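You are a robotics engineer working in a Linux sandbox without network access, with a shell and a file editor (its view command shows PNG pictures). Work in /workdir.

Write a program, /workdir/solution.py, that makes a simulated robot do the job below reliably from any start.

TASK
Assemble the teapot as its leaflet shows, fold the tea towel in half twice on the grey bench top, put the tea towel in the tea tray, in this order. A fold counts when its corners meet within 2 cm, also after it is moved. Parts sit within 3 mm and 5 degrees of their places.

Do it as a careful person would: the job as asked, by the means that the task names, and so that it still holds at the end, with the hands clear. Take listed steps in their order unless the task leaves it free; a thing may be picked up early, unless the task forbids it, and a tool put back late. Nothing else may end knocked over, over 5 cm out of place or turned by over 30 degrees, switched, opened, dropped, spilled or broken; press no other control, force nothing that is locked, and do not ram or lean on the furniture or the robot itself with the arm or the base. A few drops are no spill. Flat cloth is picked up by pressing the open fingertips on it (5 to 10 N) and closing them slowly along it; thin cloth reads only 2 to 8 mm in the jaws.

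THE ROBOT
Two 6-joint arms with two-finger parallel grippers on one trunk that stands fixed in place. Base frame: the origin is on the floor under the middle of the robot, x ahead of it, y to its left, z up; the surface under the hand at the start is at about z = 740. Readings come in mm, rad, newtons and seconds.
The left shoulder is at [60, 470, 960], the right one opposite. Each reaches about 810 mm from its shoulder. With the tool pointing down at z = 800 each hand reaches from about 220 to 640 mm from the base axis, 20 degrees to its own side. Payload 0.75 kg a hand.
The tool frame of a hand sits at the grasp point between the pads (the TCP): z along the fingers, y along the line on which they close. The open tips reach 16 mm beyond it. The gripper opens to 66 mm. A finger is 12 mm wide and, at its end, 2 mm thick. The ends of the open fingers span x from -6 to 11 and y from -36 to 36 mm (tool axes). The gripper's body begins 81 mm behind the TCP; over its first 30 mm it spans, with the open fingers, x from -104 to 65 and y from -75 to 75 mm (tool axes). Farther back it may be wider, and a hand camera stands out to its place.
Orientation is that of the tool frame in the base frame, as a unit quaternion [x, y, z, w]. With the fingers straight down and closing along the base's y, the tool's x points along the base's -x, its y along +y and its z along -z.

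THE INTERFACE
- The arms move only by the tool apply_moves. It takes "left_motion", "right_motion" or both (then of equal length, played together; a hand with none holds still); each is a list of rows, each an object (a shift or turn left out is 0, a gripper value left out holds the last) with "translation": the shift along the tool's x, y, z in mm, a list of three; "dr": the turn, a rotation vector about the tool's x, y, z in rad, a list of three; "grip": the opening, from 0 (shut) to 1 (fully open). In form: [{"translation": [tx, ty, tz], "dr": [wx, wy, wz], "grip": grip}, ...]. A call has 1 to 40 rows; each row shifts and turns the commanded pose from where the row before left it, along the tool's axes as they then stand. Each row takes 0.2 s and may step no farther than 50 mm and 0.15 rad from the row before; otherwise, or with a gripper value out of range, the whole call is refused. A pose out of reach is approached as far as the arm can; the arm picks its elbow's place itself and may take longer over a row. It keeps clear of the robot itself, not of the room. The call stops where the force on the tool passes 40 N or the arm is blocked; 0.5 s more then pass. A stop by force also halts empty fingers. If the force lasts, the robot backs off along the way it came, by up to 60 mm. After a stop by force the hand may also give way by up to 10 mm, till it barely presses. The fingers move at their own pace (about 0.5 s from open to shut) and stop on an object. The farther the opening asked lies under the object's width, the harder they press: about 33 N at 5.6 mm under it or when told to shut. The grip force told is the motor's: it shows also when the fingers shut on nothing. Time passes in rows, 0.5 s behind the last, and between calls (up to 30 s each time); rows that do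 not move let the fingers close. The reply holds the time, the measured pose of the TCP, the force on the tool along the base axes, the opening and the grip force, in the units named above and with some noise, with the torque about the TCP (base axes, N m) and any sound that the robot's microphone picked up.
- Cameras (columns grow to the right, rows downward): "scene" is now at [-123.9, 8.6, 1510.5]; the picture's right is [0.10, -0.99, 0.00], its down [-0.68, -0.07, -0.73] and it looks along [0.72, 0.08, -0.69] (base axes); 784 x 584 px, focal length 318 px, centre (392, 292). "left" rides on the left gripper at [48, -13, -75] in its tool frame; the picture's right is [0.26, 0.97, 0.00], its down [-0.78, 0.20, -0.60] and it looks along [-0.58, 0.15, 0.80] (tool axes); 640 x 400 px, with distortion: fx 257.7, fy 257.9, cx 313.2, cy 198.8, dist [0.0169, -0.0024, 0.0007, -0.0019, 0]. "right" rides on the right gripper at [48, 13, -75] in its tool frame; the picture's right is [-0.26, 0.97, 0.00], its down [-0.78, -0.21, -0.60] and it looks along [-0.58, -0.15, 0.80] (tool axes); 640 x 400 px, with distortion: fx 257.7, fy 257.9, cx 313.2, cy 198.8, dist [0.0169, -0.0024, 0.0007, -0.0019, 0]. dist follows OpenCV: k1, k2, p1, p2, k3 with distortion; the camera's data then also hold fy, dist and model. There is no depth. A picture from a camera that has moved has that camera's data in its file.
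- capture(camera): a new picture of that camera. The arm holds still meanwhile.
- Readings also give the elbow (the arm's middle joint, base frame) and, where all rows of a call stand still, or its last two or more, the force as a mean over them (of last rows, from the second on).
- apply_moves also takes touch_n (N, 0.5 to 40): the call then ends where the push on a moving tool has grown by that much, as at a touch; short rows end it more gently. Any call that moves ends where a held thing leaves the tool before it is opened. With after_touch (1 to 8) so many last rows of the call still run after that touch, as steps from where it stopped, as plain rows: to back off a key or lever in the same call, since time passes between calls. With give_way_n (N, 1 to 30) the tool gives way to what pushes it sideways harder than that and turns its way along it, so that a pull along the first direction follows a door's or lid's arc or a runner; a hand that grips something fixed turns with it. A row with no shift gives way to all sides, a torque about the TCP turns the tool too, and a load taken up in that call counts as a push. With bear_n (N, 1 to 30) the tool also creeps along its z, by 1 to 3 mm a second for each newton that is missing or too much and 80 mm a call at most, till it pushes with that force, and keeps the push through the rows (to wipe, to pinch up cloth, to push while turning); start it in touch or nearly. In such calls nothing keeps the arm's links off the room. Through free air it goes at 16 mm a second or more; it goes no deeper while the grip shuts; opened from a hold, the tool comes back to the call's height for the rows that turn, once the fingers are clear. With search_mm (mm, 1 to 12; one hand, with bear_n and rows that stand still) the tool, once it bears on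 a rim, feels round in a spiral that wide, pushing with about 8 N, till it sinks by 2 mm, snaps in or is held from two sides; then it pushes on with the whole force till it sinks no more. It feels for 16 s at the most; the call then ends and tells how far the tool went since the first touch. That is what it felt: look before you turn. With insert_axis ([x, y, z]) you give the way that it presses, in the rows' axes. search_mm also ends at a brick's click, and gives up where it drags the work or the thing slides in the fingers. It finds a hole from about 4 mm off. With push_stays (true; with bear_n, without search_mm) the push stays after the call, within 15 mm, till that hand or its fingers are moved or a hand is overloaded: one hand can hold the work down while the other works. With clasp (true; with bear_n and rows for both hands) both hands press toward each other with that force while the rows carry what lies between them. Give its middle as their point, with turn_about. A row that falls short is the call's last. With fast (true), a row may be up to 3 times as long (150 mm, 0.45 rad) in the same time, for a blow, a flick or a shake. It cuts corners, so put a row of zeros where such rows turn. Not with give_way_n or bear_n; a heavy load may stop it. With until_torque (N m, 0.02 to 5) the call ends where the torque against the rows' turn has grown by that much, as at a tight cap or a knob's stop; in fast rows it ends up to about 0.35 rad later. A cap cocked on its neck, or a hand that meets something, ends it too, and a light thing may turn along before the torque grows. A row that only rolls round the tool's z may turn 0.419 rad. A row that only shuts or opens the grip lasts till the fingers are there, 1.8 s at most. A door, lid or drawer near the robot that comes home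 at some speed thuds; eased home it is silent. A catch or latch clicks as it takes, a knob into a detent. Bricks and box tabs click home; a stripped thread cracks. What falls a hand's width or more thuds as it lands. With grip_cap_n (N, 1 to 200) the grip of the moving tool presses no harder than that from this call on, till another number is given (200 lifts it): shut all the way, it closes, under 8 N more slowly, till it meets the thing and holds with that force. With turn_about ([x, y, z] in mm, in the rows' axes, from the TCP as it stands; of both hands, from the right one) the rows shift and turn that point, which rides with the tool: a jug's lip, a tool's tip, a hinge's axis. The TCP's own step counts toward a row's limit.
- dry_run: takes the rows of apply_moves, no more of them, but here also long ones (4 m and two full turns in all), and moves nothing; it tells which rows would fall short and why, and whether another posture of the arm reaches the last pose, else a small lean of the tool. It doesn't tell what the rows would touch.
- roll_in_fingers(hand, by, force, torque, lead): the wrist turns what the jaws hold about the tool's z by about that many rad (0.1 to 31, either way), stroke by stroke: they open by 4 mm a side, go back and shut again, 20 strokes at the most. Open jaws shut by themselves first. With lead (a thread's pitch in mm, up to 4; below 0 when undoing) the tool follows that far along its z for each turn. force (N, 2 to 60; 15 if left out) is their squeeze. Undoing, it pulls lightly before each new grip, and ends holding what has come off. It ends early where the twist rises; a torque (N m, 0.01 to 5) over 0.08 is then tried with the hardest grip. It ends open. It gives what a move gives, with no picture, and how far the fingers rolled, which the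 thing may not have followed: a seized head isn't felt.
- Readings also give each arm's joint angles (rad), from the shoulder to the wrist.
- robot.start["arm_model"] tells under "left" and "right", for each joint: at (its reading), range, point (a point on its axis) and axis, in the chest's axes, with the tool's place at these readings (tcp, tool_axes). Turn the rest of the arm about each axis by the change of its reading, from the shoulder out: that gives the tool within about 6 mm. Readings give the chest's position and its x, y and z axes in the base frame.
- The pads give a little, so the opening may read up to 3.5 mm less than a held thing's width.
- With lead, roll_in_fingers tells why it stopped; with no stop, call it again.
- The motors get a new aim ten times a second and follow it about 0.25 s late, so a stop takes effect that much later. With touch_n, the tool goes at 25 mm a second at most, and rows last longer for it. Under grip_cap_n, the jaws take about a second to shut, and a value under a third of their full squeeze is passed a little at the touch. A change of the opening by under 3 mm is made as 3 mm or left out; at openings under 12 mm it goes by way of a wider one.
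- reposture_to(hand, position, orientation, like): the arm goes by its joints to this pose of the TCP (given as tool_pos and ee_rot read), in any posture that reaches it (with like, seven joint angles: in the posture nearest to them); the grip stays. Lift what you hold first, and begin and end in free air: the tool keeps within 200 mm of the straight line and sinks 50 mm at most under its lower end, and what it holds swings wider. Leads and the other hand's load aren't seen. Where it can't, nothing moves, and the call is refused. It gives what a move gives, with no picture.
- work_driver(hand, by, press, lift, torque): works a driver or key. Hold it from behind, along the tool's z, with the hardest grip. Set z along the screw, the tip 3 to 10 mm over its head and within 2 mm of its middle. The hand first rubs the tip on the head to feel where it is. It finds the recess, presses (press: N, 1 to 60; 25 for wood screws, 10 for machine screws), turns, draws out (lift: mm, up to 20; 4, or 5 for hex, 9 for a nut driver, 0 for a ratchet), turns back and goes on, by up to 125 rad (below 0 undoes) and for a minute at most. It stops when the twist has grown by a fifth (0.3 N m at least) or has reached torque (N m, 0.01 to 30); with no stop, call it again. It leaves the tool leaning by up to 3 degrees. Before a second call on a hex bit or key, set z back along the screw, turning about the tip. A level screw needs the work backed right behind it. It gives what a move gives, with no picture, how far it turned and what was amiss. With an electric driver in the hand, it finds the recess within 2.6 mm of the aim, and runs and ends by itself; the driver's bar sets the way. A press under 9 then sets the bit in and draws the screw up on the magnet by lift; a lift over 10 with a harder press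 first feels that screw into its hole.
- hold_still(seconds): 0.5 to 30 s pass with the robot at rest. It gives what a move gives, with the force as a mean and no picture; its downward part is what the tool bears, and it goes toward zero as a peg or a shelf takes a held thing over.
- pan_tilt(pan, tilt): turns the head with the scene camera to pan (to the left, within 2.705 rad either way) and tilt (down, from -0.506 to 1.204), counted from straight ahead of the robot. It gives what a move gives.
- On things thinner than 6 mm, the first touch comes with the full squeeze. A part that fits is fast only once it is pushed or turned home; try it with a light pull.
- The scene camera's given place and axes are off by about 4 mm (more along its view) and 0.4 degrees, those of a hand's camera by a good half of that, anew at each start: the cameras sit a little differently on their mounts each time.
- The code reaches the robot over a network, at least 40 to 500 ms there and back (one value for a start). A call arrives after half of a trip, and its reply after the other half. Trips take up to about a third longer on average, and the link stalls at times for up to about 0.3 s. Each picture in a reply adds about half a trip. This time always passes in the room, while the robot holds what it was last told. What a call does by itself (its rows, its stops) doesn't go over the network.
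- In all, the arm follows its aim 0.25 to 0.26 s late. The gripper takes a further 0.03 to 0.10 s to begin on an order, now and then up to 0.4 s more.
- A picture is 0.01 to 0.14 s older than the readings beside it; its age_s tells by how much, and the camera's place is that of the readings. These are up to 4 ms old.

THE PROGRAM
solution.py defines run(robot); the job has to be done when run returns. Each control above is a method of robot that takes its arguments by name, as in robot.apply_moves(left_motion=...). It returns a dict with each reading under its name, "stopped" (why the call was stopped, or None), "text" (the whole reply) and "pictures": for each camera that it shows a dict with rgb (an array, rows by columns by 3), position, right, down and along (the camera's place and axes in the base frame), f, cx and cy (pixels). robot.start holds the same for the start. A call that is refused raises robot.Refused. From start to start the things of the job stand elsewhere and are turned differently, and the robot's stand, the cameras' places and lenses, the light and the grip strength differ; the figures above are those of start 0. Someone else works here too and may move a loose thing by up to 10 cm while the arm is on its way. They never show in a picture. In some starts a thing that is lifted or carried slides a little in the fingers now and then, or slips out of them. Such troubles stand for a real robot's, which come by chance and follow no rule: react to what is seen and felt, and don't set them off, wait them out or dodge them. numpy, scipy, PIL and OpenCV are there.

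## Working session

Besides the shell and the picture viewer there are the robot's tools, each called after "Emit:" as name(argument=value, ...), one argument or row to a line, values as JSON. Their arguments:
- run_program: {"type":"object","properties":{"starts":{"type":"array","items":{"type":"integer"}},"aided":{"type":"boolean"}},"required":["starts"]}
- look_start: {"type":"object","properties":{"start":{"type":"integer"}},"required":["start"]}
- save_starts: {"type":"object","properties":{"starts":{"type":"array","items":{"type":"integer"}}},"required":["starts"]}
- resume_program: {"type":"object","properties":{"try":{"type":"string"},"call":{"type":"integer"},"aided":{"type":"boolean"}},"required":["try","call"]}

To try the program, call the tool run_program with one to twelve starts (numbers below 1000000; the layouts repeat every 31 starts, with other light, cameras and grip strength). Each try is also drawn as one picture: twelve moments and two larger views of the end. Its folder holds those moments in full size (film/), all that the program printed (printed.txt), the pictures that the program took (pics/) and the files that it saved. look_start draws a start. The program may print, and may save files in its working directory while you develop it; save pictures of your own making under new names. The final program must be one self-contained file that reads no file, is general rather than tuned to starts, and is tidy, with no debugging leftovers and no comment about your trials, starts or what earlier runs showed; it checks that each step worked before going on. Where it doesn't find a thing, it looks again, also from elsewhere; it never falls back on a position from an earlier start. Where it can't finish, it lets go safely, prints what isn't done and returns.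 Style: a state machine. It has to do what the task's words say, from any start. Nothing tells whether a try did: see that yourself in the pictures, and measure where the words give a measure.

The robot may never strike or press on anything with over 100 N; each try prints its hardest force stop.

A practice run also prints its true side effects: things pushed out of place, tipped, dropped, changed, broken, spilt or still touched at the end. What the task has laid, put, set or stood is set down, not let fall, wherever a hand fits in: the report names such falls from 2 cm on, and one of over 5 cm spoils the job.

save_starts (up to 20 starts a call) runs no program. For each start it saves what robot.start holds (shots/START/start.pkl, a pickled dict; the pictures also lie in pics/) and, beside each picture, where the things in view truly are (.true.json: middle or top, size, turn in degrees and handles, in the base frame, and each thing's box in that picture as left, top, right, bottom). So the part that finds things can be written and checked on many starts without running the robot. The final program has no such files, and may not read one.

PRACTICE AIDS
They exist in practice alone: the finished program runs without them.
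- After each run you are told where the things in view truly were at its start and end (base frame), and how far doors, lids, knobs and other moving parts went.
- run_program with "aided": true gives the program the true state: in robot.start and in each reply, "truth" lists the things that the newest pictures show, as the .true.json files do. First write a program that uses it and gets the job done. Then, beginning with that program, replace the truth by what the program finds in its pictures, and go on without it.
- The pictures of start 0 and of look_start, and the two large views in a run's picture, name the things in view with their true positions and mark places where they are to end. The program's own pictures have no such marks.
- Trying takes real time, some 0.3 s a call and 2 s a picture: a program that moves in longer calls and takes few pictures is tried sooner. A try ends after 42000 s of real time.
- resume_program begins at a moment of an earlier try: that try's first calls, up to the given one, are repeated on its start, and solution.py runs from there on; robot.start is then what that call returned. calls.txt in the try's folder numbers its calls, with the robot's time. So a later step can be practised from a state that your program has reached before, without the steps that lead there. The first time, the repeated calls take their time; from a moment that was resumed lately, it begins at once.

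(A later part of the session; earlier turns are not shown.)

View /tmp/a.png

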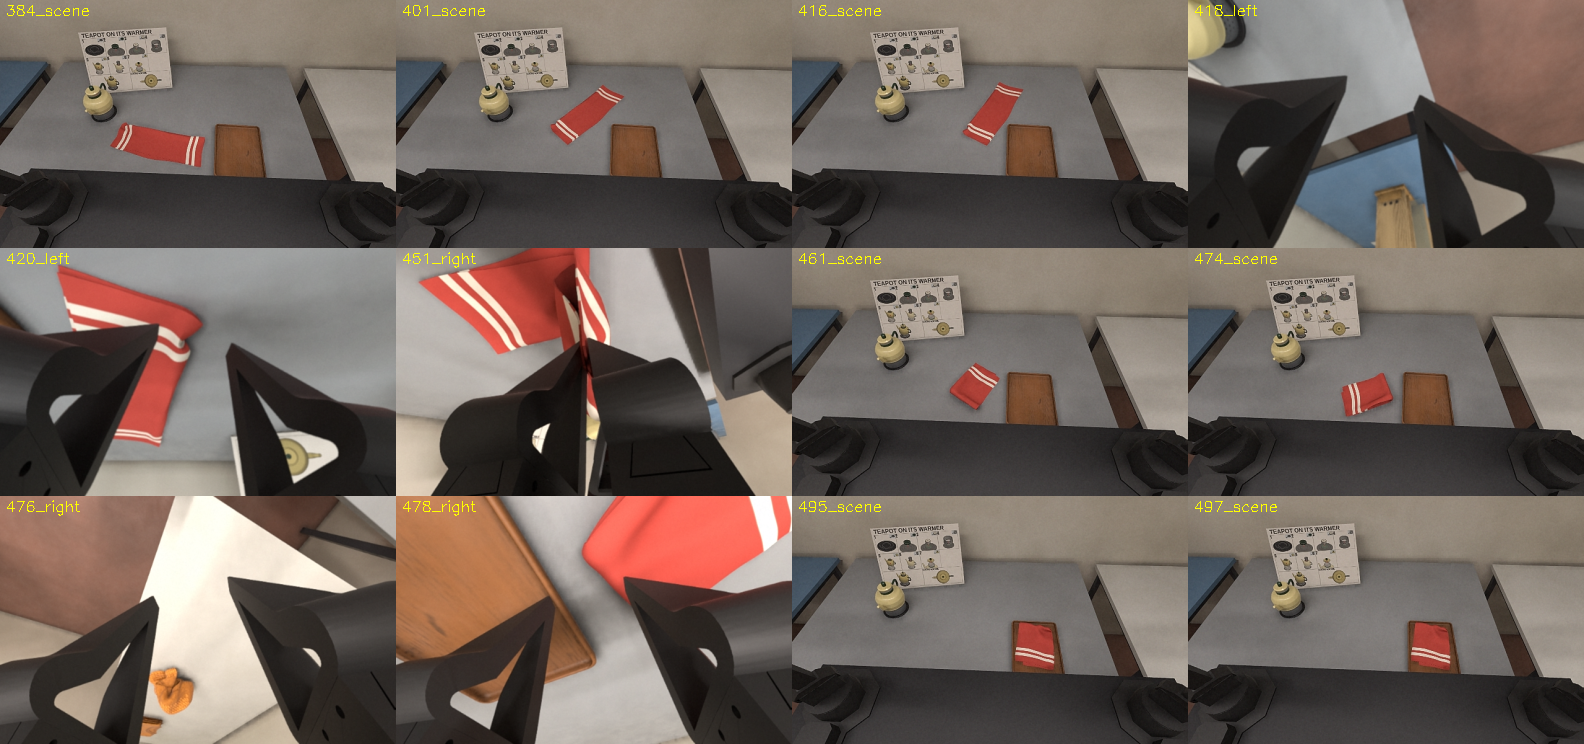

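```bash
cd /workdir && ls && wc -l src/*.py && cat src/85_folding.py
```

```text
build.py
dev
log.txt
pics
runs
shots
solution.py
src
start0
tab.py
    65 src/00_head.py
   241 src/10_arm.py
   133 src/20_view.py
   217 src/30_parts.py
    65 src/40_calib.py
   194 src/50_bench.py
    57 src/60_grasp.py
   111 src/70_worker.py
   340 src/75_assembly.py
    90 src/80_cloth.py
   167 src/82_handwork.py
   264 src/85_folding.py
   164 src/90_job.py
  2108 total
# ---------------------------------------------------------------- folding the towel

class FirstFold(Handwork):
    """Both hands pinch the middles of the short edges, lift the towel so that it hangs doubled, and lay it down."""

    LIFT = 168

    def free_place(self, cloth):
        """Where the open towel should lie: where it is, unless it touches the tray or the teapot."""
        footprints = self.bench.footprints()[len(SIGHT_LINE):]
        if cloth.clearance(footprints) > 3:
            return cloth
        return max((cloth.shifted(by) for by in product(range(-20, 41, 10), range(-50, 51, 5))),
                   key=lambda place: min(place.clearance(footprints), 22) - length(place.middle - cloth.middle) / 10)

    def grasp(self, arm, cloth):
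        """The hand's pose at its end of the towel, leaning or farther in where things stand close."""
        obstacles = self.bench.obstacles()
        leans = (-15, -25, -5, 5, 15) if arm is self.worker.left else (0, -10, 10, -20, 20)
        poses = (pressing(cloth.point(-arm.sign * (FLAT[0] / 2 - inside), 0),
                          tool_axes(cloth.angle + np.pi * (arm.sign < 0), lean * DEG))
                 for inside in (15, 22, 30) for lean in leans)
        gap, pose = first_ample(poses, lambda pose: leeway(arm, [pose, raised(pose, 70), raised(pose, self.LIFT)],
                                                           self.GAP, obstacles), 14)
        if gap < 4:
            raise StepFailed(f"the {arm.side} hand has no room at the tea towel's edge")
        return pose

    def laying(self, cloth, grasps, strip):
        """Each hand's poses for laying down the strip: in the air, trailing its edges, at the crease and beyond it."""
        turn, back = rot_z(strip.angle - cloth.angle), np.clip(strip.middle[0] - 250, 100, 130)
        way = (-back, self.LIFT), (-back, 138), (-35, 110), (54, 8), (108, 6)
        return {arm: [(strip.point(0, ahead, height) + turn @ (point - cloth.middle), turn @ axes)
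                      for ahead, height in way]
                for arm, (point, axes) in grasps.items()}

    def place(self, cloth, grasps):
        obstacles, footprints = self.bench.obstacles(), self.bench.footprints()
        strips = [Cloth(at_height((x, cloth.middle[1] + y), BENCH + CLOTH), angle * DEG, STRIP)
                  for x in range(330, 431, 20) for y in range(-120, 121, 10) for angle in range(-90, -54, 7)]
        strips.sort(key=lambda strip: abs(strip.middle[1]) / 50 + abs(strip.middle[0] - 390) / 20 - strip.angle * 20
                    - min(strip.clearance(footprints), 35))
        gap, strip = first_ample(strips[:200], lambda strip: min(
            leeway(arm, poses, 26, obstacles) for arm, poses in self.laying(cloth, grasps, strip).items()), 16)
        dbg("strip place", gap, strip.middle, strip.angle / DEG, strip.clearance(footprints))  #DBG
        if gap < 4:
            raise StepFailed("there is no room to lay down the tea towel")
        return strip

    def run(self, cloth):
        worker, arms = self.worker, self.worker.arms
        worker.grip(arms, self.GAP, grip_cap_n=200)
        middles = []
        for arm in arms:
            corners = [cloth.corner(-arm.sign, side) for side in (1, -1)]
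            view = self.look_at(arm, raised(self.grasp(arm, cloth), 120), corners)
            middles.append(np.mean([find_corner(view, cloth, -arm.sign, side).corner(-arm.sign, side)
                                    for side in (1, -1)], axis=0))
        cloth = Cloth(np.mean(middles, axis=0), bearing(middles[1] - middles[0]), FLAT)
        grasps = {arm: self.grasp(arm, cloth) for arm in arms}
        strip = self.place(cloth, grasps)
        above, *landing, beyond = in_step(self.laying(cloth, grasps, strip))
        worker.together({arm: raised(grasps[arm], 60) for arm in arms}, step=20)
        self.pinch(grasps)
        dbg_snap(worker, "left right", "pinched")  #DBG
        worker.together({arm: raised(grasps[arm], self.LIFT) for arm in arms}, step=12)
        dbg_snap(worker, "left right", "hanging")  #DBG
        self.check_hold(arms)
        worker.together(above, step=15)
        worker.together(*landing, step=12)
        dbg_snap(worker, "left right", "laid")  #DBG
        worker.stroke({arm: 10 * strip.across for arm in arms}, [10, 18, 26])
        worker.together(beyond, {arm: raised(beyond[arm], 50) for arm in arms}, step=8)
        return strip


class SecondFold(Handwork):
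    """The left hand lifts the near end of the crease, the right one takes both layers under it by their faces,
    and together they draw the strip closer and lay this end on the far one."""

    GAP = 44
    BITE, OVERHANG = 25, 35     # how far the corners stick out of the right jaws, along and across the strip
    SPAN = 80                   # the distance between the hands
    TOP = 224, 210, -15         # where the hands turn back, as holding() takes it

    def lifting(self, strip):
        """The left hand's poses: across the crease, with the end lifted like a tent, and let down again."""
        spot = strip.corner(-1, 1) + 17 * strip.along - 4 * strip.across + UP
        choices = ([pressing(spot, tool_axes(strip.angle, max(lean + 15, 10) * DEG)),
                    tips_at(spot - 38 * strip.across + 72 * UP, tool_axes(strip.angle, lean * DEG, slant * DEG)),
                    tips_at(spot - 10 * strip.across + 33 * UP, tool_axes(strip.angle, lean * DEG, (slant - 10) * DEG))]
                   for lean, slant in ((-15, 30), (-10, 31), (-5, 33), (0, 36), (5, 40)))
        return self.easiest(self.worker.left, choices)

    def scooping(self, strip):
        """The right hand's poses as its lower finger comes up to the lifted end and slides under it."""
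        def poses(lean):
            axes = tool_axes(strip.angle + np.pi / 2, lean * DEG, 40 * DEG)
            spot = strip.corner(-1, -1) - self.GAP / 2 * axes[:, 1]
            return [tips_at(spot + rot_z(strip.angle) @ point, axes)
                    for point in ((-36, 36, 45), (-33, 36, 13), (-27, 36, 3.5), (13, 34, 3))]

        return self.easiest(self.worker.right, map(poses, (20, 25, 30)))

    def holding(self, packet, behind, height, slant):
        """Both hands' poses with the held corners so far behind and above those that they are to meet."""
        left, right = self.worker.arms
        spot = packet.corner(1, -1) - (self.BITE + behind) * packet.along + self.OVERHANG * packet.across + height * UP
        lefts = ([tips_at(spot + self.SPAN * packet.across + 8 * UP, tool_axes(packet.angle, lean * DEG, tilt * DEG))]
                 for tilt in (48, 41) for lean in range(-5, 31, 5))
        rights = ([tips_at(spot, tool_axes(packet.angle + np.pi / 2, lean * DEG, slant * DEG))]
                  for lean in (20, 25, 30, 35))
        return {left: self.easiest(left, lefts)[0], right: self.easiest(right, rights)[0]}

    def places(self):
        """Where the strip should lie to be taken, and where the folded packet will lie."""
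        left, right = self.worker.arms
        obstacles, footprints = self.bench.obstacles(), self.bench.footprints()
        pairs = []
        for angle, x, y, near in product(range(-55, 11, 5), (370, 390, 410), range(-100, 121, 10), (350, 330)):
            packet = Cloth(at_height((x, y), BENCH + CLOTH), angle * DEG, PACKET)
            strip = packet._replace(size=STRIP)
            strip = strip.shifted(strip.along * (near - strip.corner(-1, -1)[0]) / strip.along[0])
            free = min(strip.clearance(footprints), packet.clearance(footprints), 30)
            if free > 5:
                pairs.append((abs(angle + 33) / 5 + abs(y) / 20 + abs(x - 400) / 20 - near / 5 - free, strip, packet))
        pairs.sort(key=lambda pair: pair[0])

        def measure(pair):
            _, strip, packet = pair
            ends = [self.holding(packet, *self.TOP), self.holding(packet, -35, 30, -35)]
            lefts = self.lifting(strip.shifted((0, -12))) + [end[left] for end in ends]
            rights = self.scooping(strip.shifted((0, 15))) + [end[right] for end in ends]
            return min(leeway(left, lefts, self.GAP, obstacles), leeway(right, rights, self.GAP, obstacles))

        gap, pair = first_ample(pairs[:1500], measure, 15)
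        if gap < 4:
            raise StepFailed("there is no room for the second fold")
        _, strip, packet = pair; dbg("fold place", gap, strip.middle, packet.middle, strip.angle / DEG, (strip.middle - packet.middle) @ strip.across, strip.clearance(footprints), packet.clearance(footprints))  #DBG
        return pair[1:]

    def take(self, strip):
        worker, (left, right) = self.worker, self.worker.arms
        if min(arm.inverse(pose)[2] for arm, poses in ((left, self.lifting(strip)), (right, self.scooping(strip)))
               for pose in poses) < 20 * DEG:
            raise StepFailed("the end of the tea towel is out of reach")
        worker.grip(worker.arms, self.GAP, grip_cap_n=200)
        view = self.look_at(left, raised(self.lifting(strip)[0], 70), [strip.corner(-1, 1)])
        strip = find_corner(view, strip, -1, 1, height=7)
        grasp, tent, lowered = self.lifting(strip)
        worker.move(left, raised(grasp, 35), step=15)
        self.pinch({left: grasp})
        worker.move(left, raised(grasp, 8), tent, step=8)
        for aside in (0, 6, 11):
            worker.settle(left, raised(tent, aside / 2), tolerance=3, step=8)
            self.check_hold([left])
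            way = self.scooping(strip.shifted(aside * strip.across))
            worker.travel(right, way[0])
            dbg_snap(worker, "right", "tent")  #DBG
            worker.move(right, *way[1:], step=5)
            dbg_snap(worker, "right", "under")  #DBG
            worker.move(left, lowered, step=8)
            self.shut([right], 8, drift=0.5)
            dbg_snap(worker, "left right", "scooped")  #DBG
            if right.opening > TWO_LAYERS:
                return
            worker.stroke({right: -self.GAP / 2 * right.pose[1][:, 1]}, [15, 30, self.GAP])
            worker.move(right, way[1], way[0], step=8)
        raise StepFailed("the right hand does not get both layers")

    def aim_at_far_end(self, packet):
        """The packet in line with the far corner, as the right hand's camera shows it on the way over."""
        origin = packet.corner(1, -1) - 254 * packet.along
        for behind, height, aside in ((159, 172, 0), (125, 135, 15), (125, 135, 35)):
            guess = packet.shifted(-aside * packet.across)
            self.worker.together(self.holding(guess, behind, height, -2), step=10)
            dbg_snap(self.worker, "right", "near")  #DBG
            with suppress(StepFailed):
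                view = self.worker.hand_view(self.worker.right)
                corner = find_corner(view, guess, 1, -1, 45, least=0.7).corner(1, -1)
                packet = packet._replace(angle=bearing(corner - origin))
                dbg("more", length(corner - origin) - 250)  #DBG
                return packet.shifted(corner - packet.corner(1, -1))
        return packet

    def lay(self, packet):
        worker, (left, right) = self.worker, self.worker.arms
        lifted = {arm: raised(arm.pose, 25) for arm in worker.arms}
        worker.together(lifted, self.holding(packet, *self.TOP), step=13)
        dbg_snap(worker, "scene left right", "top")  #DBG
        self.check_hold(worker.arms)
        packet = self.aim_at_far_end(packet)
        way = (110, 118, -5), (64, 80, -10), (27, 48, -22), (7, 30, -35)
        worker.together(*(self.holding(packet, *point) for point in way), step=9)
        dbg_snap(worker, "left right", "down")  #DBG
        worker.stroke({left: 10 * left.pose[1][:, 1] + 6 * UP}, [7, 13, 19, 25])
        worker.shift(left, -40 * left.pose[1][:, 2], step=6)
        dbg_snap(worker, "left right", "low")  #DBG
        worker.grip([right], 8)
        worker.move(right, self.holding(packet, -8, 23, -35)[right], step=4, opening=25)
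        dbg_snap(worker, "right", "open")  #DBG
        worker.move(right, self.holding(packet, -35, 23, -33)[right], step=6)
        dbg_snap(worker, "right", "free")  #DBG
        worker.together({arm: (arm.pose[0] + [-25, 45 * arm.sign, 40], arm.pose[1]) for arm in worker.arms})
        return packet


class Tow(Handwork):
    """The right hand pinches the packet's closed corner, where all layers join, and draws it over the tray's rim."""

    DIAGONAL = np.arctan2(PACKET[1], -PACKET[0])

    @property
    def berth(self):
        """The packet as it lies in the tray, with the closed corner at the far right."""
        tray = self.bench.tray
        return Cloth(at_height(tray.mean(0), TRAY_FLOOR + CLOTH), bearing(tray[0] - tray[1]), PACKET)

    def is_home(self, packet):
        dbg("home", [inset(self.bench.tray, packet.corner(*corner)) for corner in SQUARE[:, :2]])  #DBG
        return min(inset(self.bench.tray, packet.corner(*corner)) for corner in SQUARE[:, :2]) > 10

    def holding(self, point, heading):
        """The hand's pose with its jaws at a point and closing along the heading."""
        arm, obstacles = self.worker.right, self.bench.obstacles()
        poses = (pressing(point, tool_axes(heading + np.pi / 2, lean * DEG, -5 * DEG)) for lean in (0, 10, -10, 20, 30))
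        return first_ample(poses, lambda pose: leeway(arm, [raised(pose, 45)], self.GAP, obstacles), 20)

    def place(self):
        """Where the packet should lie beside the tray, with the closed corner pointing at it."""
        berth, footprints = self.berth, self.bench.footprints()
        packet = Cloth(at_height(berth.middle, BENCH + CLOTH), berth.angle + 80 * DEG - self.DIAGONAL, PACKET)
        places = (packet.shifted(berth.point(along, -aside) - packet.corner(-1, 1))
                  for aside in (140, 160, 190) for along in range(50, -80, -10))
        return first_ample(places, lambda place: place.clearance(footprints), 15)[1]

    def run(self, packet):
        worker, arm, berth = self.worker, self.worker.right, self.berth
        heading = packet.angle + self.DIAGONAL
        worker.grip([arm], self.GAP, grip_cap_n=200)
        gap, above = self.holding(packet.corner(-1, 1) + 70 * UP, heading)
        if gap < 4:
            raise StepFailed("the right hand cannot take the folded tea towel")
        packet = find_corner(self.look_at(arm, above, [packet.corner(-1, 1)]), packet, -1, 1, height=8)
        spot = packet.corner(-1, 1) - (self.GAP / 2 - 5) * direction(heading) + UP
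        grasp = self.holding(spot, heading)[1]
        worker.move(arm, raised(grasp, 40), step=15)
        self.pinch({arm: grasp}, drift=0.5)
        dbg_snap(worker, "right", "pinched")  #DBG
        worker.shift(arm, 34 * UP, step=10)
        dbg_snap(worker, "right", "lifted")  #DBG
        near = np.clip(berth.middle[0] - 320, 0, 80)
        way = [(near, -30, 30, 80), (near, 45, 30, 95),     # along, across, height and heading
               (near / 2 - 25, 78, 28, 125), (-50, 74, 22, 140), (-73, 64, 8, 150)]
        poses = [self.holding(berth.point(*point), berth.angle + turn * DEG)[1] for *point, turn in way]
        worker.move(arm, *poses[:2], step=10)
        dbg_snap(worker, "scene right", "towing")  #DBG
        self.check_hold([arm])
        worker.move(arm, *poses[2:], step=10)
        dbg_snap(worker, "right", "towed")  #DBG
        worker.stroke({arm: -10 * arm.pose[1][:, 1]}, arm.opening + np.array([7, 14, 21]))
        worker.shift(arm, 60 * UP, step=8)
        dbg_snap(worker, "right", "loose")  #DBG
        return berth
```

```bash
cd /workdir && cat src/82_handwork.py && cat src/90_job.py
```

```text
# ---------------------------------------------------------------- handling the towel

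TWO_LAYERS = 2.0    # Jaws shut on two layers of the towel read more than this.


def holds_cloth(arm):
    return 0.8 < arm.opening < 16


def pressing(point, axes):
    """The pose with the fingertips' lower corners at a point."""
    return tips_at(point + 6 * abs(axes[2, 0]) * UP, axes)


def leeway(arm, poses, opening, obstacles):
    """The least room round the hand in these poses; below zero if one is out of reach."""
    if not all(map(arm.reaches, poses)):
        return -100.0
    return min(room(arm, pose, opening, obstacles) for pose in poses)


def first_ample(options, measure, ample):
    """The first option that measures this much, or else the best of them."""
    best = -np.inf, None
    for option in options:
        value = measure(option)
        if value > best[0]:
            best = value, option
        if value >= ample:
            break
    return best


def glide(cloth, goal, footprints):
    """The places that the cloth passes on its way to the goal, bowed so as to keep clear of things."""
    shift, turn = goal.middle - cloth.middle, wrap(goal.angle - cloth.angle)
    shares = np.linspace(0, 1, int(max(length(shift) / 25, abs(turn) / 0.15)) + 2)

    def way(bow):
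        return [Cloth(cloth.middle + shift * t + bow * 4 * t * (1 - t), cloth.angle + turn * t, cloth.size)
                for t in shares]

    return way(max(np.mgrid[-100:101:20, -100:101:20, 0:1].reshape(3, -1).T, key=lambda bow: sum(
        min(place.clearance(footprints), 20) for place in way(bow)) - length(bow) / 10))


class Handwork:
    """Pressing, sliding and pinching cloth."""

    GAP, SPREAD = 48, 56    # the jaws' opening before a pinch, and while sliding

    def __init__(self, worker):
        self.worker, self.bench = worker, worker.bench

    def easiest(self, arm, choices):
        """The first of these sets of poses that leaves the elbow well bent and the hand free, or else the best."""
        obstacles = self.bench.obstacles()
        return first_ample(choices, lambda poses: min(
            min(arm.inverse(pose)[2] / DEG - 38, room(arm, pose, self.GAP, obstacles) - 16) for pose in poses), 0)[1]

    def look_at(self, arm, pose, points):
        """A picture from near this pose, taken where the fingers do not hide the points."""
        view, obstacles = self.worker.hand_view(arm), self.bench.obstacles()
        points = np.concatenate([point + SQUARE * [size, size, 0] for point in points for size in (10, 30)])
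        ahead = unit(at_height(-pose[1][:, 0], 0))

        def shown(pose):
            share = view.shows(view.tool[0] + (points - pose[0]) @ pose[1] @ view.tool[1].T).mean()
            return share + min(leeway(arm, [pose], arm.opening, obstacles) / 15 - 1, 0)

        poses = ((pose[0] + far * ahead + high * UP, pose[1]) for high in (0, 40) for far in (0, 25, 50, 75, -25))
        self.worker.travel(arm, first_ample(poses, shown, 1)[1])
        return self.worker.hand_view(arm)

    def press(self, poses):
        self.worker.together({arm: raised(pose, 15) for arm, pose in poses.items()}, step=12)
        self.worker.together({arm: raised(pose, 1.5) for arm, pose in poses.items()}, step=3)
        self.worker.press(list(poses), 7)
        dbg("pressed", [(a.pose[0] - p[0], a.force) for a, p in poses.items()])  #DBG

    def shut(self, arms, steps, drift=0.0):
        """Close the jaws slowly on the cloth. drift: how much of their travel the hand follows sideways."""
        gap = max(arm.opening for arm in arms)
        shifts = {arm: drift * gap * arm.pose[1][:, 1] for arm in arms}
        with suppress(StepFailed):      # Cloth that buckles between the jaws stops the call as a lost thing would.
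            self.worker.stroke(shifts, np.linspace(gap, 0, steps + 1)[1:])
        self.worker.grip(arms, 0, grip_cap_n=200)
        dbg("shut", [a.opening for a in arms], dbg_true("towel"))  #DBG

    @staticmethod
    def check_hold(arms):
        if not all(map(holds_cloth, arms)):
            raise StepFailed("the tea towel is not in the fingers")

    def pinch(self, poses, drift=0.0):
        self.press(poses)
        self.shut(list(poses), int(max(arm.opening for arm in poses) / 3.2), drift)
        self.check_hold(poses)

    def let_go(self):
        """Lower any cloth that the hands hold, open them and lift them clear."""
        worker = self.worker
        lowered = {arm: raised(arm.pose, min(BENCH + 25 - tips_of(arm.pose)[2], 0))
                   for arm in filter(holds_cloth, worker.arms)}
        if lowered:
            worker.together(lowered, step=12)
        worker.grip(worker.arms, 20, 32, 44)
        worker.together({arm: (arm.pose[0] + [0, 20 * arm.sign, 60], arm.pose[1]) for arm in worker.arms}, step=12)

    def strokes_of(self, arm, places, spots):
        """The ways in which a hand can press on a spot of the cloth and go along with it, longest first."""
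        obstacles, halfway = self.bench.obstacles(), places[len(places) // 2]

        def poses(spot, turn):
            lean = 0
            for place in places:
                heading = bearing(halfway.point(*spot) - arm.shoulder) + turn * DEG + place.angle - halfway.angle
                for lean in range(lean, 46, 5):
                    pose = pressing(place.point(*spot), tool_axes(heading, lean * DEG))
                    if arm.reaches(raised(pose, 50)) and leeway(arm, [pose], self.SPREAD, obstacles) > 15:
                        yield pose
                        break
                else:
                    return

        turns = sorted(range(-105, 106, 15), key=abs)
        return sorted((list(poses(spot, turn)) for spot in spots for turn in turns), key=len, reverse=True)

    def strokes(self, cloth, goal):
        """Each hand's poses for sliding the cloth. One hand pulls it; the strip takes both, which keep it taut."""
        left, right = self.worker.arms
        places = glide(cloth, goal, self.bench.footprints())

        def apart(pair):
            return room(left, pair[0], self.SPREAD, hand_points(pair[1], self.SPREAD)) > 15

        if cloth.size == STRIP:
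            spreads = np.linspace(0, 3 + cloth.ridge / 2, len(places))
            near, far = ([place.shifted(sign * spread * place.along) for place, spread in zip(places, spreads)]
                         for sign in (-1, 1))
            pairs = product(self.strokes_of(left, near, [(-150, 0), (-120, 0)])[:20],
                            self.strokes_of(right, far, [(110, 0), (110, -32), (85, -32), (60, -32)])[:12])
            both = first_ample((list(takewhile(apart, zip(*pair))) for pair in pairs), len, len(places))[1]
            strokes = dict(zip((left, right), zip(*both)))
        else:
            lead = np.sign((goal.middle - cloth.middle) @ cloth.along)
            spots = [(spot * lead, 0) for spot in ((130, 90, 50) if cloth.size == FLAT else (0, 30, -30))]
            options = [(arm, self.strokes_of(arm, places, spots)[0]) for arm in (right, left)]
            strokes = dict([max(options, key=lambda option: len(option[1]))])
        dbg("slide", [(a.side, len(p)) for a, p in strokes.items()], len(places), goal.middle, goal.angle / DEG, min([p.clearance(self.bench.footprints()) for p in places[1:]]))  #DBG
        if not strokes or min(map(len, strokes.values())) < 2:
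            raise StepFailed("no hand can slide the tea towel")
        return strokes, places[min(map(len, strokes.values())) - 1]

    def slide(self, cloth, goal):
        """Push the cloth toward the goal under the fingertips, as far as one stroke goes; returns where that is."""
        worker = self.worker
        strokes, reached = self.strokes(cloth, goal)
        worker.grip(list(strokes), self.SPREAD)
        for arm, poses in strokes.items():
            worker.travel(arm, raised(poses[0], 45))
        self.press({arm: poses[0] for arm, poses in strokes.items()})
        worker.together(*in_step({arm: [raised(pose, arm.pose[0][2] - poses[0][0][2] - 2) for pose in poses[1:]]
                                  for arm, poses in strokes.items()}), step=10)
        dbg("slid", [(a.force, a.pose[0] - p[-1][0]) for a, p in strokes.items()])  #DBG
        worker.together({arm: raised(arm.pose, 50) for arm in strokes}, step=12)
        return reached
# ---------------------------------------------------------------- the job

class Job:
    """The state machine. Each state does one step, checks it and returns the next state."""

    STEPS = "assemble the teapot", "fold the tea towel", "fold it again", "put it in the tea tray"
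    TRIES = 8           # so many failures without progress end the job
    PATIENCE = 60       # and so do so many states

    def __init__(self, robot):
        self.worker = worker = Worker(robot)
        self.assembly = Assembly(worker)
        self.first_fold, self.second_fold, self.tow = FirstFold(worker), SecondFold(worker), Tow(worker)
        self.towel = self.goal = None
        self.to_do = list(self.STEPS)
        self.failures = self.slides = self.idle = 0
        self.on_failure = self.survey

    def run(self):
        state = self.survey
        while state:
            dbg("STATE", state.__name__); dbg_job(self, state)  #DBG
            self.idle += 1
            if self.idle > self.PATIENCE:
                state = self.give_up
            try:
                state = state()
            except Exception as failure:    # A refused call or a fit that breaks down is a failed step too.
                print(f"{state.__name__}: {failure}")
                dbg("FAILED", failure, "" if isinstance(failure, StepFailed) else __import__("traceback").format_exc())  #DBG
                state = None if state == self.give_up else self.again(self.on_failure)
        print("Not done: " + "; ".join(self.to_do) if self.to_do else "All done.")

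    def again(self, state):
        """The state for another try, as long as tries are left."""
        self.failures += 1
        return state if self.failures < self.TRIES else self.give_up

    def note_progress(self):
        self.failures = self.slides = self.idle = 0

    def reached(self, steps_left):
        """Note that the job has got this far."""
        if steps_left < len(self.to_do):
            del self.to_do[:len(self.to_do) - steps_left]
            self.note_progress()

    def overview(self):
        return self.worker.overview(max(self.failures - 1, 0))

    def survey(self):
        self.worker.survey(self.failures % 3)
        self.note_progress()
        self.on_failure = self.look_for_parts
        return self.go_to_part

    def look_for_parts(self):
        assembly = self.assembly
        if assembly.holding():
            assembly.put_back()
        elif assembly.over_seat():
            assembly.release(assembly.seat)
            return self.check_part
        assembly.hold = None
        assembly.look_around(self.overview())
        return self.go_to_part

    def go_to_part(self):
        self.assembly.plan()
        if not self.assembly.approach():
            return self.again(self.go_to_part)
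        return self.next_part if self.assembly.check_seat() else self.pick_part

    def pick_part(self):
        self.assembly.pick()
        return self.seat_part if self.assembly.goal is None else self.hand_over

    def hand_over(self):
        self.assembly.set_down()
        return self.go_to_part

    def seat_part(self):
        self.assembly.carry()
        self.assembly.insert()
        return self.check_part

    def check_part(self):
        self.assembly.find_part(14)
        return self.next_part if self.assembly.check_seat() else self.again(self.go_to_part)

    def next_part(self):
        self.note_progress()
        if len(self.assembly.built) < len(PARTS):
            return self.go_to_part
        self.reached(3)
        self.on_failure = self.let_go_of_towel
        return self.look_at_towel

    def look_at_towel(self):
        """See what shape the towel is in and where it lies, and choose the step that follows from that."""
        scene = self.overview()
        dbg_snap(self.worker, "scene", "see")  #DBG
        with suppress(StepFailed):
            self.assembly.find_stack(scene)
        self.towel = towel = find_towel(scene, self.worker.bench, self.towel.angle if self.towel else -np.pi / 2)
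        if towel.size == FLAT:
            self.goal, near, step = self.first_fold.free_place(towel), 8, self.fold_once
        elif towel.size == STRIP:
            self.reached(2)
            self.goal, near, step = self.second_fold.places()[0], 18, self.take_end
        elif towel.middle[2] < TRAY_FLOOR:
            self.reached(1)
            self.goal, near, step = self.tow.place(), 25, self.put_in_tray
        elif not self.tow.is_home(towel):
            self.goal, near, step = self.tow.berth, 0, self.give_up
        else:
            self.reached(0)
            return self.check_result
        return step if towel.is_near(self.goal, near, near / 2 * DEG) or self.slides >= 4 else self.slide_towel

    def slide_towel(self):
        self.slides += 1
        self.towel = self.tow.slide(self.towel, self.goal)
        return self.look_at_towel

    def fold_once(self):
        self.towel = self.first_fold.run(self.towel)
        return self.look_at_towel

    def take_end(self):
        self.second_fold.take(self.towel)
        return self.fold_again

    def fold_again(self):
        self.towel = self.second_fold.lay(self.second_fold.places()[1])
        return self.look_at_towel

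    def put_in_tray(self):
        self.towel = self.tow.run(self.towel)
        return self.look_at_towel

    def check_result(self):
        """See that the folds have come through the move, and that the teapot still stands complete."""
        flaws = ["fold the tea towel so that its corners meet"] if self.towel.splay > 20 else []
        self.to_do, self.on_failure = [self.STEPS[0], *flaws], self.check_result
        self.assembly.check_complete(self.overview())
        self.to_do = flaws

    def let_go_of_towel(self):
        self.slides = 0
        self.tow.let_go()
        return self.look_at_towel

    def give_up(self):
        if self.assembly.holding():
            self.assembly.put_back()
        if self.towel:
            self.tow.let_go()
        self.worker.park(*self.worker.arms)


def run(robot):
    return dbg_run(robot)  #DBG
    Job(robot).run()
```

```bash
cd /workdir && cat src/00_head.py src/10_arm.py src/70_worker.py
```

```text
"""Assemble the teapot, fold the tea towel twice and lay it in the tea tray.

The robot first finds everything with its cameras and calibrates both arms on what it sees and touches.
Job, at the end of this file, is the state machine; the sections before it hold what its states use.
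Lengths are in mm and angles in rad, in the robot's base frame unless said otherwise.
"""
from collections import namedtuple
from contextlib import suppress
from itertools import product, takewhile

import cv2
import numpy as np
from scipy.optimize import least_squares
from scipy.spatial import cKDTree
from scipy.spatial.transform import Rotation

DEG = np.pi / 180
BENCH = 740.0
UP = np.array([0.0, 0.0, 1.0])


class StepFailed(Exception):
    """A step did not come out as it should."""


def rot(vector):
    return Rotation.from_rotvec(vector).as_matrix()


def rot_y(angle):
    c, s = np.cos(angle), np.sin(angle)
    return np.array([[c, 0, s], [0, 1, 0], [-s, 0, c]])


def rot_z(angle):
    c, s = np.cos(angle), np.sin(angle)
    return np.array([[c, -s, 0], [s, c, 0], [0, 0, 1]])


def rotvec(matrix):
    return Rotation.from_matrix(matrix).as_rotvec()


def length(vector):
    return np.linalg.norm(vector, axis=-1)


def unit(vector):
    return vector / (length(vector)[..., None] + 1e-12)


def at_height(point, z):
    return np.array([point[0], point[1], z], float)


def bearing(vector):
    return np.arctan2(vector[1], vector[0])


def direction(angle):
    return np.array([np.cos(angle), np.sin(angle), 0.0])


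def wrap(angle, period=2 * np.pi):
    return (angle + period / 2) % period - period / 2
# ---------------------------------------------------------------- arms

UPPER_ARM, FOREARM, HAND = 305.85, 300.0, 199.7
MAX_OPENING = 66.0
FINGERTIP = np.array([3.5, 0.0, 16.0])
TOOL_DOWN = np.diag([-1.0, 1.0, -1.0])
CAMERA_MOUNT = {"left": ([47.72, -12.53, -76.33], [-0.5437, -0.4186, 1.2640]),
                "right": ([48.93, 12.48, -74.88], [-0.4482, -0.5821, 1.7588])}


class Arm:
    """Kinematics, calibration and friction state of one arm. A pose is (point, axes)."""

    def __init__(self, side):
        self.side = side
        self.sign = 1 if side == "left" else -1
        self.shoulder = self.given_shoulder = np.array([60.0, 470.0 * self.sign, 960.0])
        self.stand = np.eye(3)      # how the arm is tilted on its shoulder
        self.mount = (np.array(CAMERA_MOUNT[side][0]), rot(CAMERA_MOUNT[side][1]))
        self.joints = np.zeros(6)   # as the motors read them
        self.offset = np.zeros(6)   # true angle minus reading
        self.slack = np.zeros(6)    # where each aim stands in its friction band, -1 to 1
        self.trend = np.zeros(6)    # which way each joint was last sent, -1 to 1
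        self.opening = MAX_OPENING
        self.force = np.zeros(3)

    def chain(self, q):
        """Elbow, wrist, TCP and tool axes at the joint angles q."""
        upper = self.stand @ rot_z(q[0]) @ rot_y(q[1])
        fore = upper @ rot_y(q[2])
        axes = fore @ rot_z(q[3]) @ rot_y(q[4]) @ rot_z(q[5])
        elbow = self.shoulder + UPPER_ARM * upper[:, 2]
        wrist = elbow + FOREARM * fore[:, 2]
        return elbow, wrist, wrist + HAND * axes[:, 2], axes

    def forward(self, q):
        return self.chain(q)[2:]

    def inverse(self, pose):
        return self.angles((pose[0] - self.shoulder) @ self.stand, self.stand.T @ pose[1])

    @staticmethod
    def angles(point, axes):
        """The joint angles for a pose given in the shoulder's frame."""
        wrist = point - HAND * axes[:, 2]
        cosine = (wrist @ wrist - UPPER_ARM ** 2 - FOREARM ** 2) / (2 * UPPER_ARM * FOREARM)
        elbow = np.arccos(np.clip(cosine, -1, 1))
        waist = bearing(wrist)
        shoulder = (np.arctan2(length(wrist[:2]), wrist[2])
                    - np.arctan2(FOREARM * np.sin(elbow), UPPER_ARM + FOREARM * np.cos(elbow)))
        rest = (rot_z(waist) @ rot_y(shoulder + elbow)).T @ axes
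        twist = wrap(np.arctan2(rest[1, 2], rest[0, 2]), np.pi)
        rest = rot_z(-twist) @ rest
        return np.array([waist, shoulder, elbow, twist,
                         np.arctan2(rest[0, 2], rest[2, 2]), np.arctan2(rest[1, 0], rest[1, 1])])

    def cramped(self, pose):
        """Whether the hand comes near the arm's own foot or the wrist nearly straight."""
        return length((pose[0] - self.shoulder)[:2]) < 165 or self.inverse(pose)[4] < 6 * DEG

    def reaches(self, pose, margin=2.0):
        """Whether the pose keeps clear of the joints' ends and of a straight elbow or wrist."""
        q = self.inverse(pose) / DEG
        return (q[1] < 81.3 - margin and 27 < q[2] < 158 and abs(q[3]) < 87 - 6 * margin
                and 5 + 3 * margin < q[4] < 125 - 5 * margin and abs(q[5]) < 166 and not self.cramped(pose))

    @property
    def pose(self):
        return self.forward(self.joints + self.offset)

    def facing(self, point, lean=0.0, roll=0.0):
        """Tool axes pointing down at a point, leaning away from the shoulder."""
        return rot_z(bearing(point - self.shoulder)) @ rot_y(-lean) @ rot_z(roll) @ TOOL_DOWN

    @staticmethod
    def friction(q):
        """Sag under gravity and half the width of the friction band, for each joint."""
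        fore, hand = np.sin(q[1] + q[2]), np.sin(q[1] + q[2] + q[4])
        load = np.sin(q[1]) + 0.76 * fore + 0.19 * hand
        sag = np.array([0, 14.2 * load, 9.2 * fore, 0, 5.2 * hand, 0])
        band = np.array([2.2, 4.3 + 6.6 * abs(load), 5.5, 2.1, 2.6, 2.1])
        return sag / 1000, band / 1000

    def aim(self, q, slack):
        sag, band = self.friction(q)
        return q - sag + slack * band

    def aims(self, path):
        """Joint aims that take the tool along the path, beginning with the present aim."""
        q, goals = self.joints, [self.inverse(pose) - self.offset for pose in path]
        slack = np.where((goals[0] - q) * self.trend > 0, self.trend, self.slack)
        aims = [self.aim(q, slack)]
        for index, goal in enumerate(goals):
            ahead = np.clip(slack + (goal - q) / 0.0005, -1, 1)
            if index == 0:
                aims.append(self.aim(q, slack + 0.8 * (ahead - slack)))
            q, slack = goal, ahead
            aims.append(self.aim(q, slack))
        self.trend = slack
        return np.array(aims)

    def read(self, reply, aim=None):
        """Take in the readings, and work out where the last aim stands in the friction band."""
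        side = self.side
        axes = Rotation.from_quat(reply[side + "_ee_rot"]).as_matrix()
        self.joints = self.angles(reply[side + "_tool_pos"] - self.given_shoulder, axes)
        self.opening = reply[side + "_gripper_width"]
        self.force = np.array(reply[side + "_ft_force"])
        if aim is not None:
            sag, band = self.friction(self.joints)
            self.slack = np.clip((aim - self.joints + sag) / band, -1, 1)

    def line(self, goal, step=30.0, start=None, count=None):
        """Poses along a straight line; the hand turns the way that its wrist allows."""
        point, axes = start = start or self.pose
        change = self.inverse(goal) - self.inverse(start)
        yaw = rotvec(goal[1] @ axes.T)[2]
        yaw += 2 * np.pi * np.round((change[0] - change[5] - yaw) / (2 * np.pi))
        rest = rotvec(rot_z(-yaw) @ goal[1] @ axes.T)
        turn = abs(yaw) + length(rest)
        count = count or int(np.ceil(max(length(goal[0] - point) / step, turn / min(0.12, step / 150), 1)))
        return [(point + (goal[0] - point) * t, rot_z(yaw * t) @ rot(rest * t) @ axes)
                for t in np.arange(1, count + 1) / count]

    def sweep(self, goal, count):
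        """Poses on the way to the goal with each joint turning evenly."""
        return [self.forward(q) for q in np.linspace(self.inverse(self.pose), self.inverse(goal), count + 1)[1:]]


def tips_of(pose):
    return pose[0] + pose[1] @ FINGERTIP


def tips_at(point, axes):
    return point - axes @ FINGERTIP, axes


def raised(pose, height):
    return pose[0] + height * UP, pose[1]


def in_step(ways):
    """Each arm's poses, regrouped as goals that hold one pose for every arm."""
    return [dict(zip(ways, poses)) for poses in zip(*ways.values())]


def rows_between(poses):
    return [{"translation": (a[1].T @ (b[0] - a[0])).tolist(), "dr": rotvec(a[1].T @ b[1]).tolist()}
            for a, b in zip(poses, poses[1:])]


class Rig:
    """The robot's motions, in true poses."""

    def __init__(self, robot):
        self.robot = robot
        self.left, self.right = self.arms = Arm("left"), Arm("right")
        for arm in self.arms:
            arm.read(robot.start)

    def play(self, rows, aims=None, **options):
        """One call of apply_moves; aims are the joint aims at which its rows end."""
        reply = self.robot.apply_moves(**{arm.side + "_motion": rows[arm] for arm in rows}, **options)
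        dbg_reply(reply, rows, options)  #DBG
        stopped = reply["stopped"]
        for arm in self.arms:
            arm.read(reply, (aims or {}).get(arm))
            if stopped and arm in rows:
                arm.read(reply, arm.joints)
                arm.trend = arm.slack
        if stopped:
            raise StepFailed(stopped)

    def follow(self, paths, opening=None):
        """Move the arms together along paths of equal length, with the jaws going evenly to an opening if given."""
        aims = {arm: arm.aims(path) for arm, path in paths.items()}
        parts = 1
        for arm in aims:
            rows = rows_between([arm.forward(q) for q in aims[arm]])
            parts = np.maximum(parts, [max(length(np.array(row["translation"])) / 46,
                                           length(np.array(row["dr"])) / 0.14) for row in rows])
        rows = {}
        for arm, coarse in aims.items():
            fine = [coarse[0]]
            for a, b, n in zip(coarse, coarse[1:], np.ceil(parts).astype(int)):
                fine += [a + (b - a) * (k + 1) / n for k in range(n)]
            aims[arm] = fine[1:] + fine[-1:] * 2
            rows[arm] = rows_between([arm.forward(q) for q in fine]) + [{}, {}]
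            if opening:
                for row, gap in zip(rows[arm], np.linspace(arm.opening, opening, len(fine))[1:]):
                    row["grip"] = gap / MAX_OPENING
        for first in range(0, len(rows[arm]), 40):
            batch = slice(first, first + 40)
            self.play({arm: rows[arm][batch] for arm in rows}, {arm: aims[arm][batch][-1] for arm in rows})

    def move(self, arm, *poses, step=30.0, **options):
        """Move one arm in straight lines through the poses."""
        path = [arm.pose]
        for pose in poses:
            path += arm.line(pose, step, path[-1])
        self.follow({arm: path[1:]}, **options)

    def together(self, *goals, step=30.0):
        """Move the arms in step through the goals, each of which holds a pose for every arm."""
        paths = {arm: [arm.pose] for arm in goals[0]}
        for goal in goals:
            count = max(len(arm.line(goal[arm], step, path[-1])) for arm, path in paths.items())
            for arm, path in paths.items():
                path += arm.line(goal[arm], start=path[-1], count=count)
        self.follow({arm: path[1:] for arm, path in paths.items()})

    def shift(self, arm, by, **options):
        point, axes = arm.pose
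        self.move(arm, (point + by, axes), **options)

    def settle(self, arm, pose, tolerance=1.0, step=15.0):
        """Move to the pose and correct until the readings agree with it."""
        for _ in range(5):
            if length(arm.pose[0] - pose[0]) < tolerance:
                break
            self.move(arm, pose, step=step)

    def press(self, arms, force):
        """Sink in short steps until each hand pushes down with this force; the arms are stiffer close in."""
        for _ in range(14):
            steps = {arm: -UP * max(length((arm.pose[0] - arm.shoulder)[:2]) / 280, 1.2)
                     for arm in arms if arm.force[2] < force}
            if not steps:
                return
            self.play({arm: [{"translation": (step @ arm.pose[1]).tolist()}, {}, {}] for arm, step in steps.items()})
        raise StepFailed("the fingers found nothing to press on")

    def stroke(self, shifts, openings):
        """Shift each hand evenly while its jaws go through these openings."""
        self.play({arm: [{"translation": (shift @ arm.pose[1] / len(openings)).tolist(), "grip": opening / MAX_OPENING}
                         for opening in openings] + [{}, {}] for arm, shift in shifts.items()})

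    def grip(self, arms, *openings, **options):
        """Take the jaws through these openings, in mm."""
        rows = [{"grip": float(np.clip(opening / MAX_OPENING, 0, 1))} for opening in openings] + [{}]
        self.play({arm: rows for arm in arms}, **options)
# ---------------------------------------------------------------- looking and getting about

class Worker(Rig):
    """The robot with its cameras and what it knows of the bench."""

    def __init__(self, robot):
        super().__init__(robot)
        self.bench = Bench()
        self.scene_error = np.zeros(6)
        self.first_scene = None

    def picture(self, camera):
        return self.robot.capture(camera=camera)["pictures"][camera]

    def hand_view(self, arm):
        return dbg_view(self.picture(arm.side), arm)  #DBG
        return View(self.picture(arm.side), arm)

    def overview(self, attempt=0):
        """The bench in the scene camera, with the hands out of the way and the head turned anew at each attempt."""
        self.park(*self.arms)
        self.robot.pan_tilt(pan=(0.05, 0.35, -0.15)[attempt % 3], tilt=0.88)
        view = View(self.picture("scene"))
        view.correct(self.scene_error)
        self.bench.read_flat_things(view)
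        return view

    def travel(self, arm, goal, part=None, load=None, step=35.0):
        others = [hand_points(other.pose, other.opening) for other in self.arms if other is not arm]
        self.follow({arm: route(arm, goal, np.concatenate([self.bench.obstacles(part), *others]), load, step)})

    def park(self, *arms):
        """Take the hands up and aside, out of the scene camera's way."""
        ways = {}
        for arm in arms:
            point = np.array([230, 660 * arm.sign, 1060.0])
            if length(arm.pose[0] - point) > 30:
                lift = np.clip(1000 - arm.pose[0][2], 0, 120)
                back = 0.25 * at_height(arm.shoulder - arm.pose[0], 0) * (length(arm.shoulder - arm.pose[0]) > 450)
                high = at_height(arm.pose[0] + back, max(arm.pose[0][2], 1030))
                ways[arm] = raised(arm.pose, lift), (high, arm.facing(high)), (point, arm.facing(point))
        if ways:
            self.together(*in_step(ways), step=40)

    def survey_pictures(self, arm, targets, swing):
        """Pictures of each target from two sides, with the joint angles at which they were taken."""
        shots = []
        for index, target in enumerate(targets):
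            for side, best in ((1, 25), (-1, 50))[::(-1) ** index]:
                heading = bearing(target - arm.shoulder) + side * swing
                for slant in sorted(range(10, 70, 5), key=lambda slant: abs(slant - best - 1)):
                    axes = tool_axes(heading, min(slant - 25, 25) * DEG)
                    eye = at_height(target, 1010) - direction(heading) * (1010 - target[2]) * np.tan(slant * DEG)
                    pose = eye - axes @ arm.mount[0], axes
                    ahead = (eye - arm.shoulder) @ direction(bearing(target - arm.shoulder))
                    if ahead > 160 and arm.reaches(pose) and room(arm, pose, MAX_OPENING, self.bench.obstacles()) > 40:
                        self.travel(arm, pose)
                        shots.append((self.picture(arm.side), arm.joints))
                        break
        self.park(arm)
        return shots

    def feel_bench(self, arm):
        """Touch down lightly at spots far apart; returns the joint angles and the height at each."""
        obstacles = self.bench.obstacles()
        poses = [tips_at(spot, arm.facing(spot)) for spot in self.bench.open_spots(60)]
        poses = [pose for pose in poses if arm.reaches(raised(pose, 60)) and arm.reaches(pose)
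                 and room(arm, pose, MAX_OPENING, obstacles) > 20]
        touches, visited = [], [arm.shoulder * [1, 2, 1]]
        for _ in range(min(4, len(poses))):
            pose = max(poses, key=lambda pose: length(pose[0] - visited).min())
            self.travel(arm, raised(pose, 30))
            self.move(arm, raised(pose, 5), step=5)
            self.press([arm], 8)
            dbg("touch", arm.side, tips_of(pose), tips_of(arm.pose) - tips_of(pose), arm.force)  #DBG
            touches.append((arm, arm.joints, tips_of(pose)[2]))
            visited.append(pose[0])
            self.move(arm, raised(pose, 30), step=10)
        self.park(arm)
        return touches

    def survey(self, attempt):
        """Find everything, and calibrate both arms on the parts."""
        self.grip(self.arms, MAX_OPENING)
        bench, scene = self.bench, self.overview(attempt)
        found = [scan(scene, part) for part in PARTS]
        missing = [s.part.name for s in found if s.merit < GOOD_MATCH]
        missing += [name for name in ("towel", "tray", "leaflet") if getattr(bench, name) is None]
        if missing:
            raise StepFailed("not found: " + ", ".join(missing))
        bench.feet = {s.part: s.foot for s in found}
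        bench.handle = handle_bearing(scene, bench.feet[TEAPOT])
        views = []
        for arm in self.arms:
            targets = sorted(bench.feet.values(), key=lambda foot: length(foot - arm.shoulder))[:3 + attempt]
            shots = self.survey_pictures(arm, targets, (35 - 20 * attempt) * DEG)
            if len(shots) < 3:
                raise StepFailed(f"too few places for the {arm.side} hand to look from")
            calibrate_mount(arm, [picture for picture, _ in shots])
            views += [View(picture, arm, joints) for picture, joints in shots]
        calibration = Calibration(self.arms, scene, found)
        calibration.add_views(views)
        for arm in self.arms:
            calibration.touches += self.feel_bench(arm)
        calibration.adjust()
        dbg("cal", [(a.offset / DEG, a.shoulder - a.given_shoulder, rotvec(a.stand) / DEG) for a in self.arms], np.array([tips_of(a.forward(q + a.offset))[2] - z for a, q, z in calibration.touches]))  #DBG
        bench.feet, self.scene_error, self.first_scene = calibration.feet, scene.error, scene
        bench.read_flat_things(scene)
        dbg("handle", bench.handle / DEG - 360, [(p.name, f[:2]) for p, f in bench.feet.items()])  #DBG
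```

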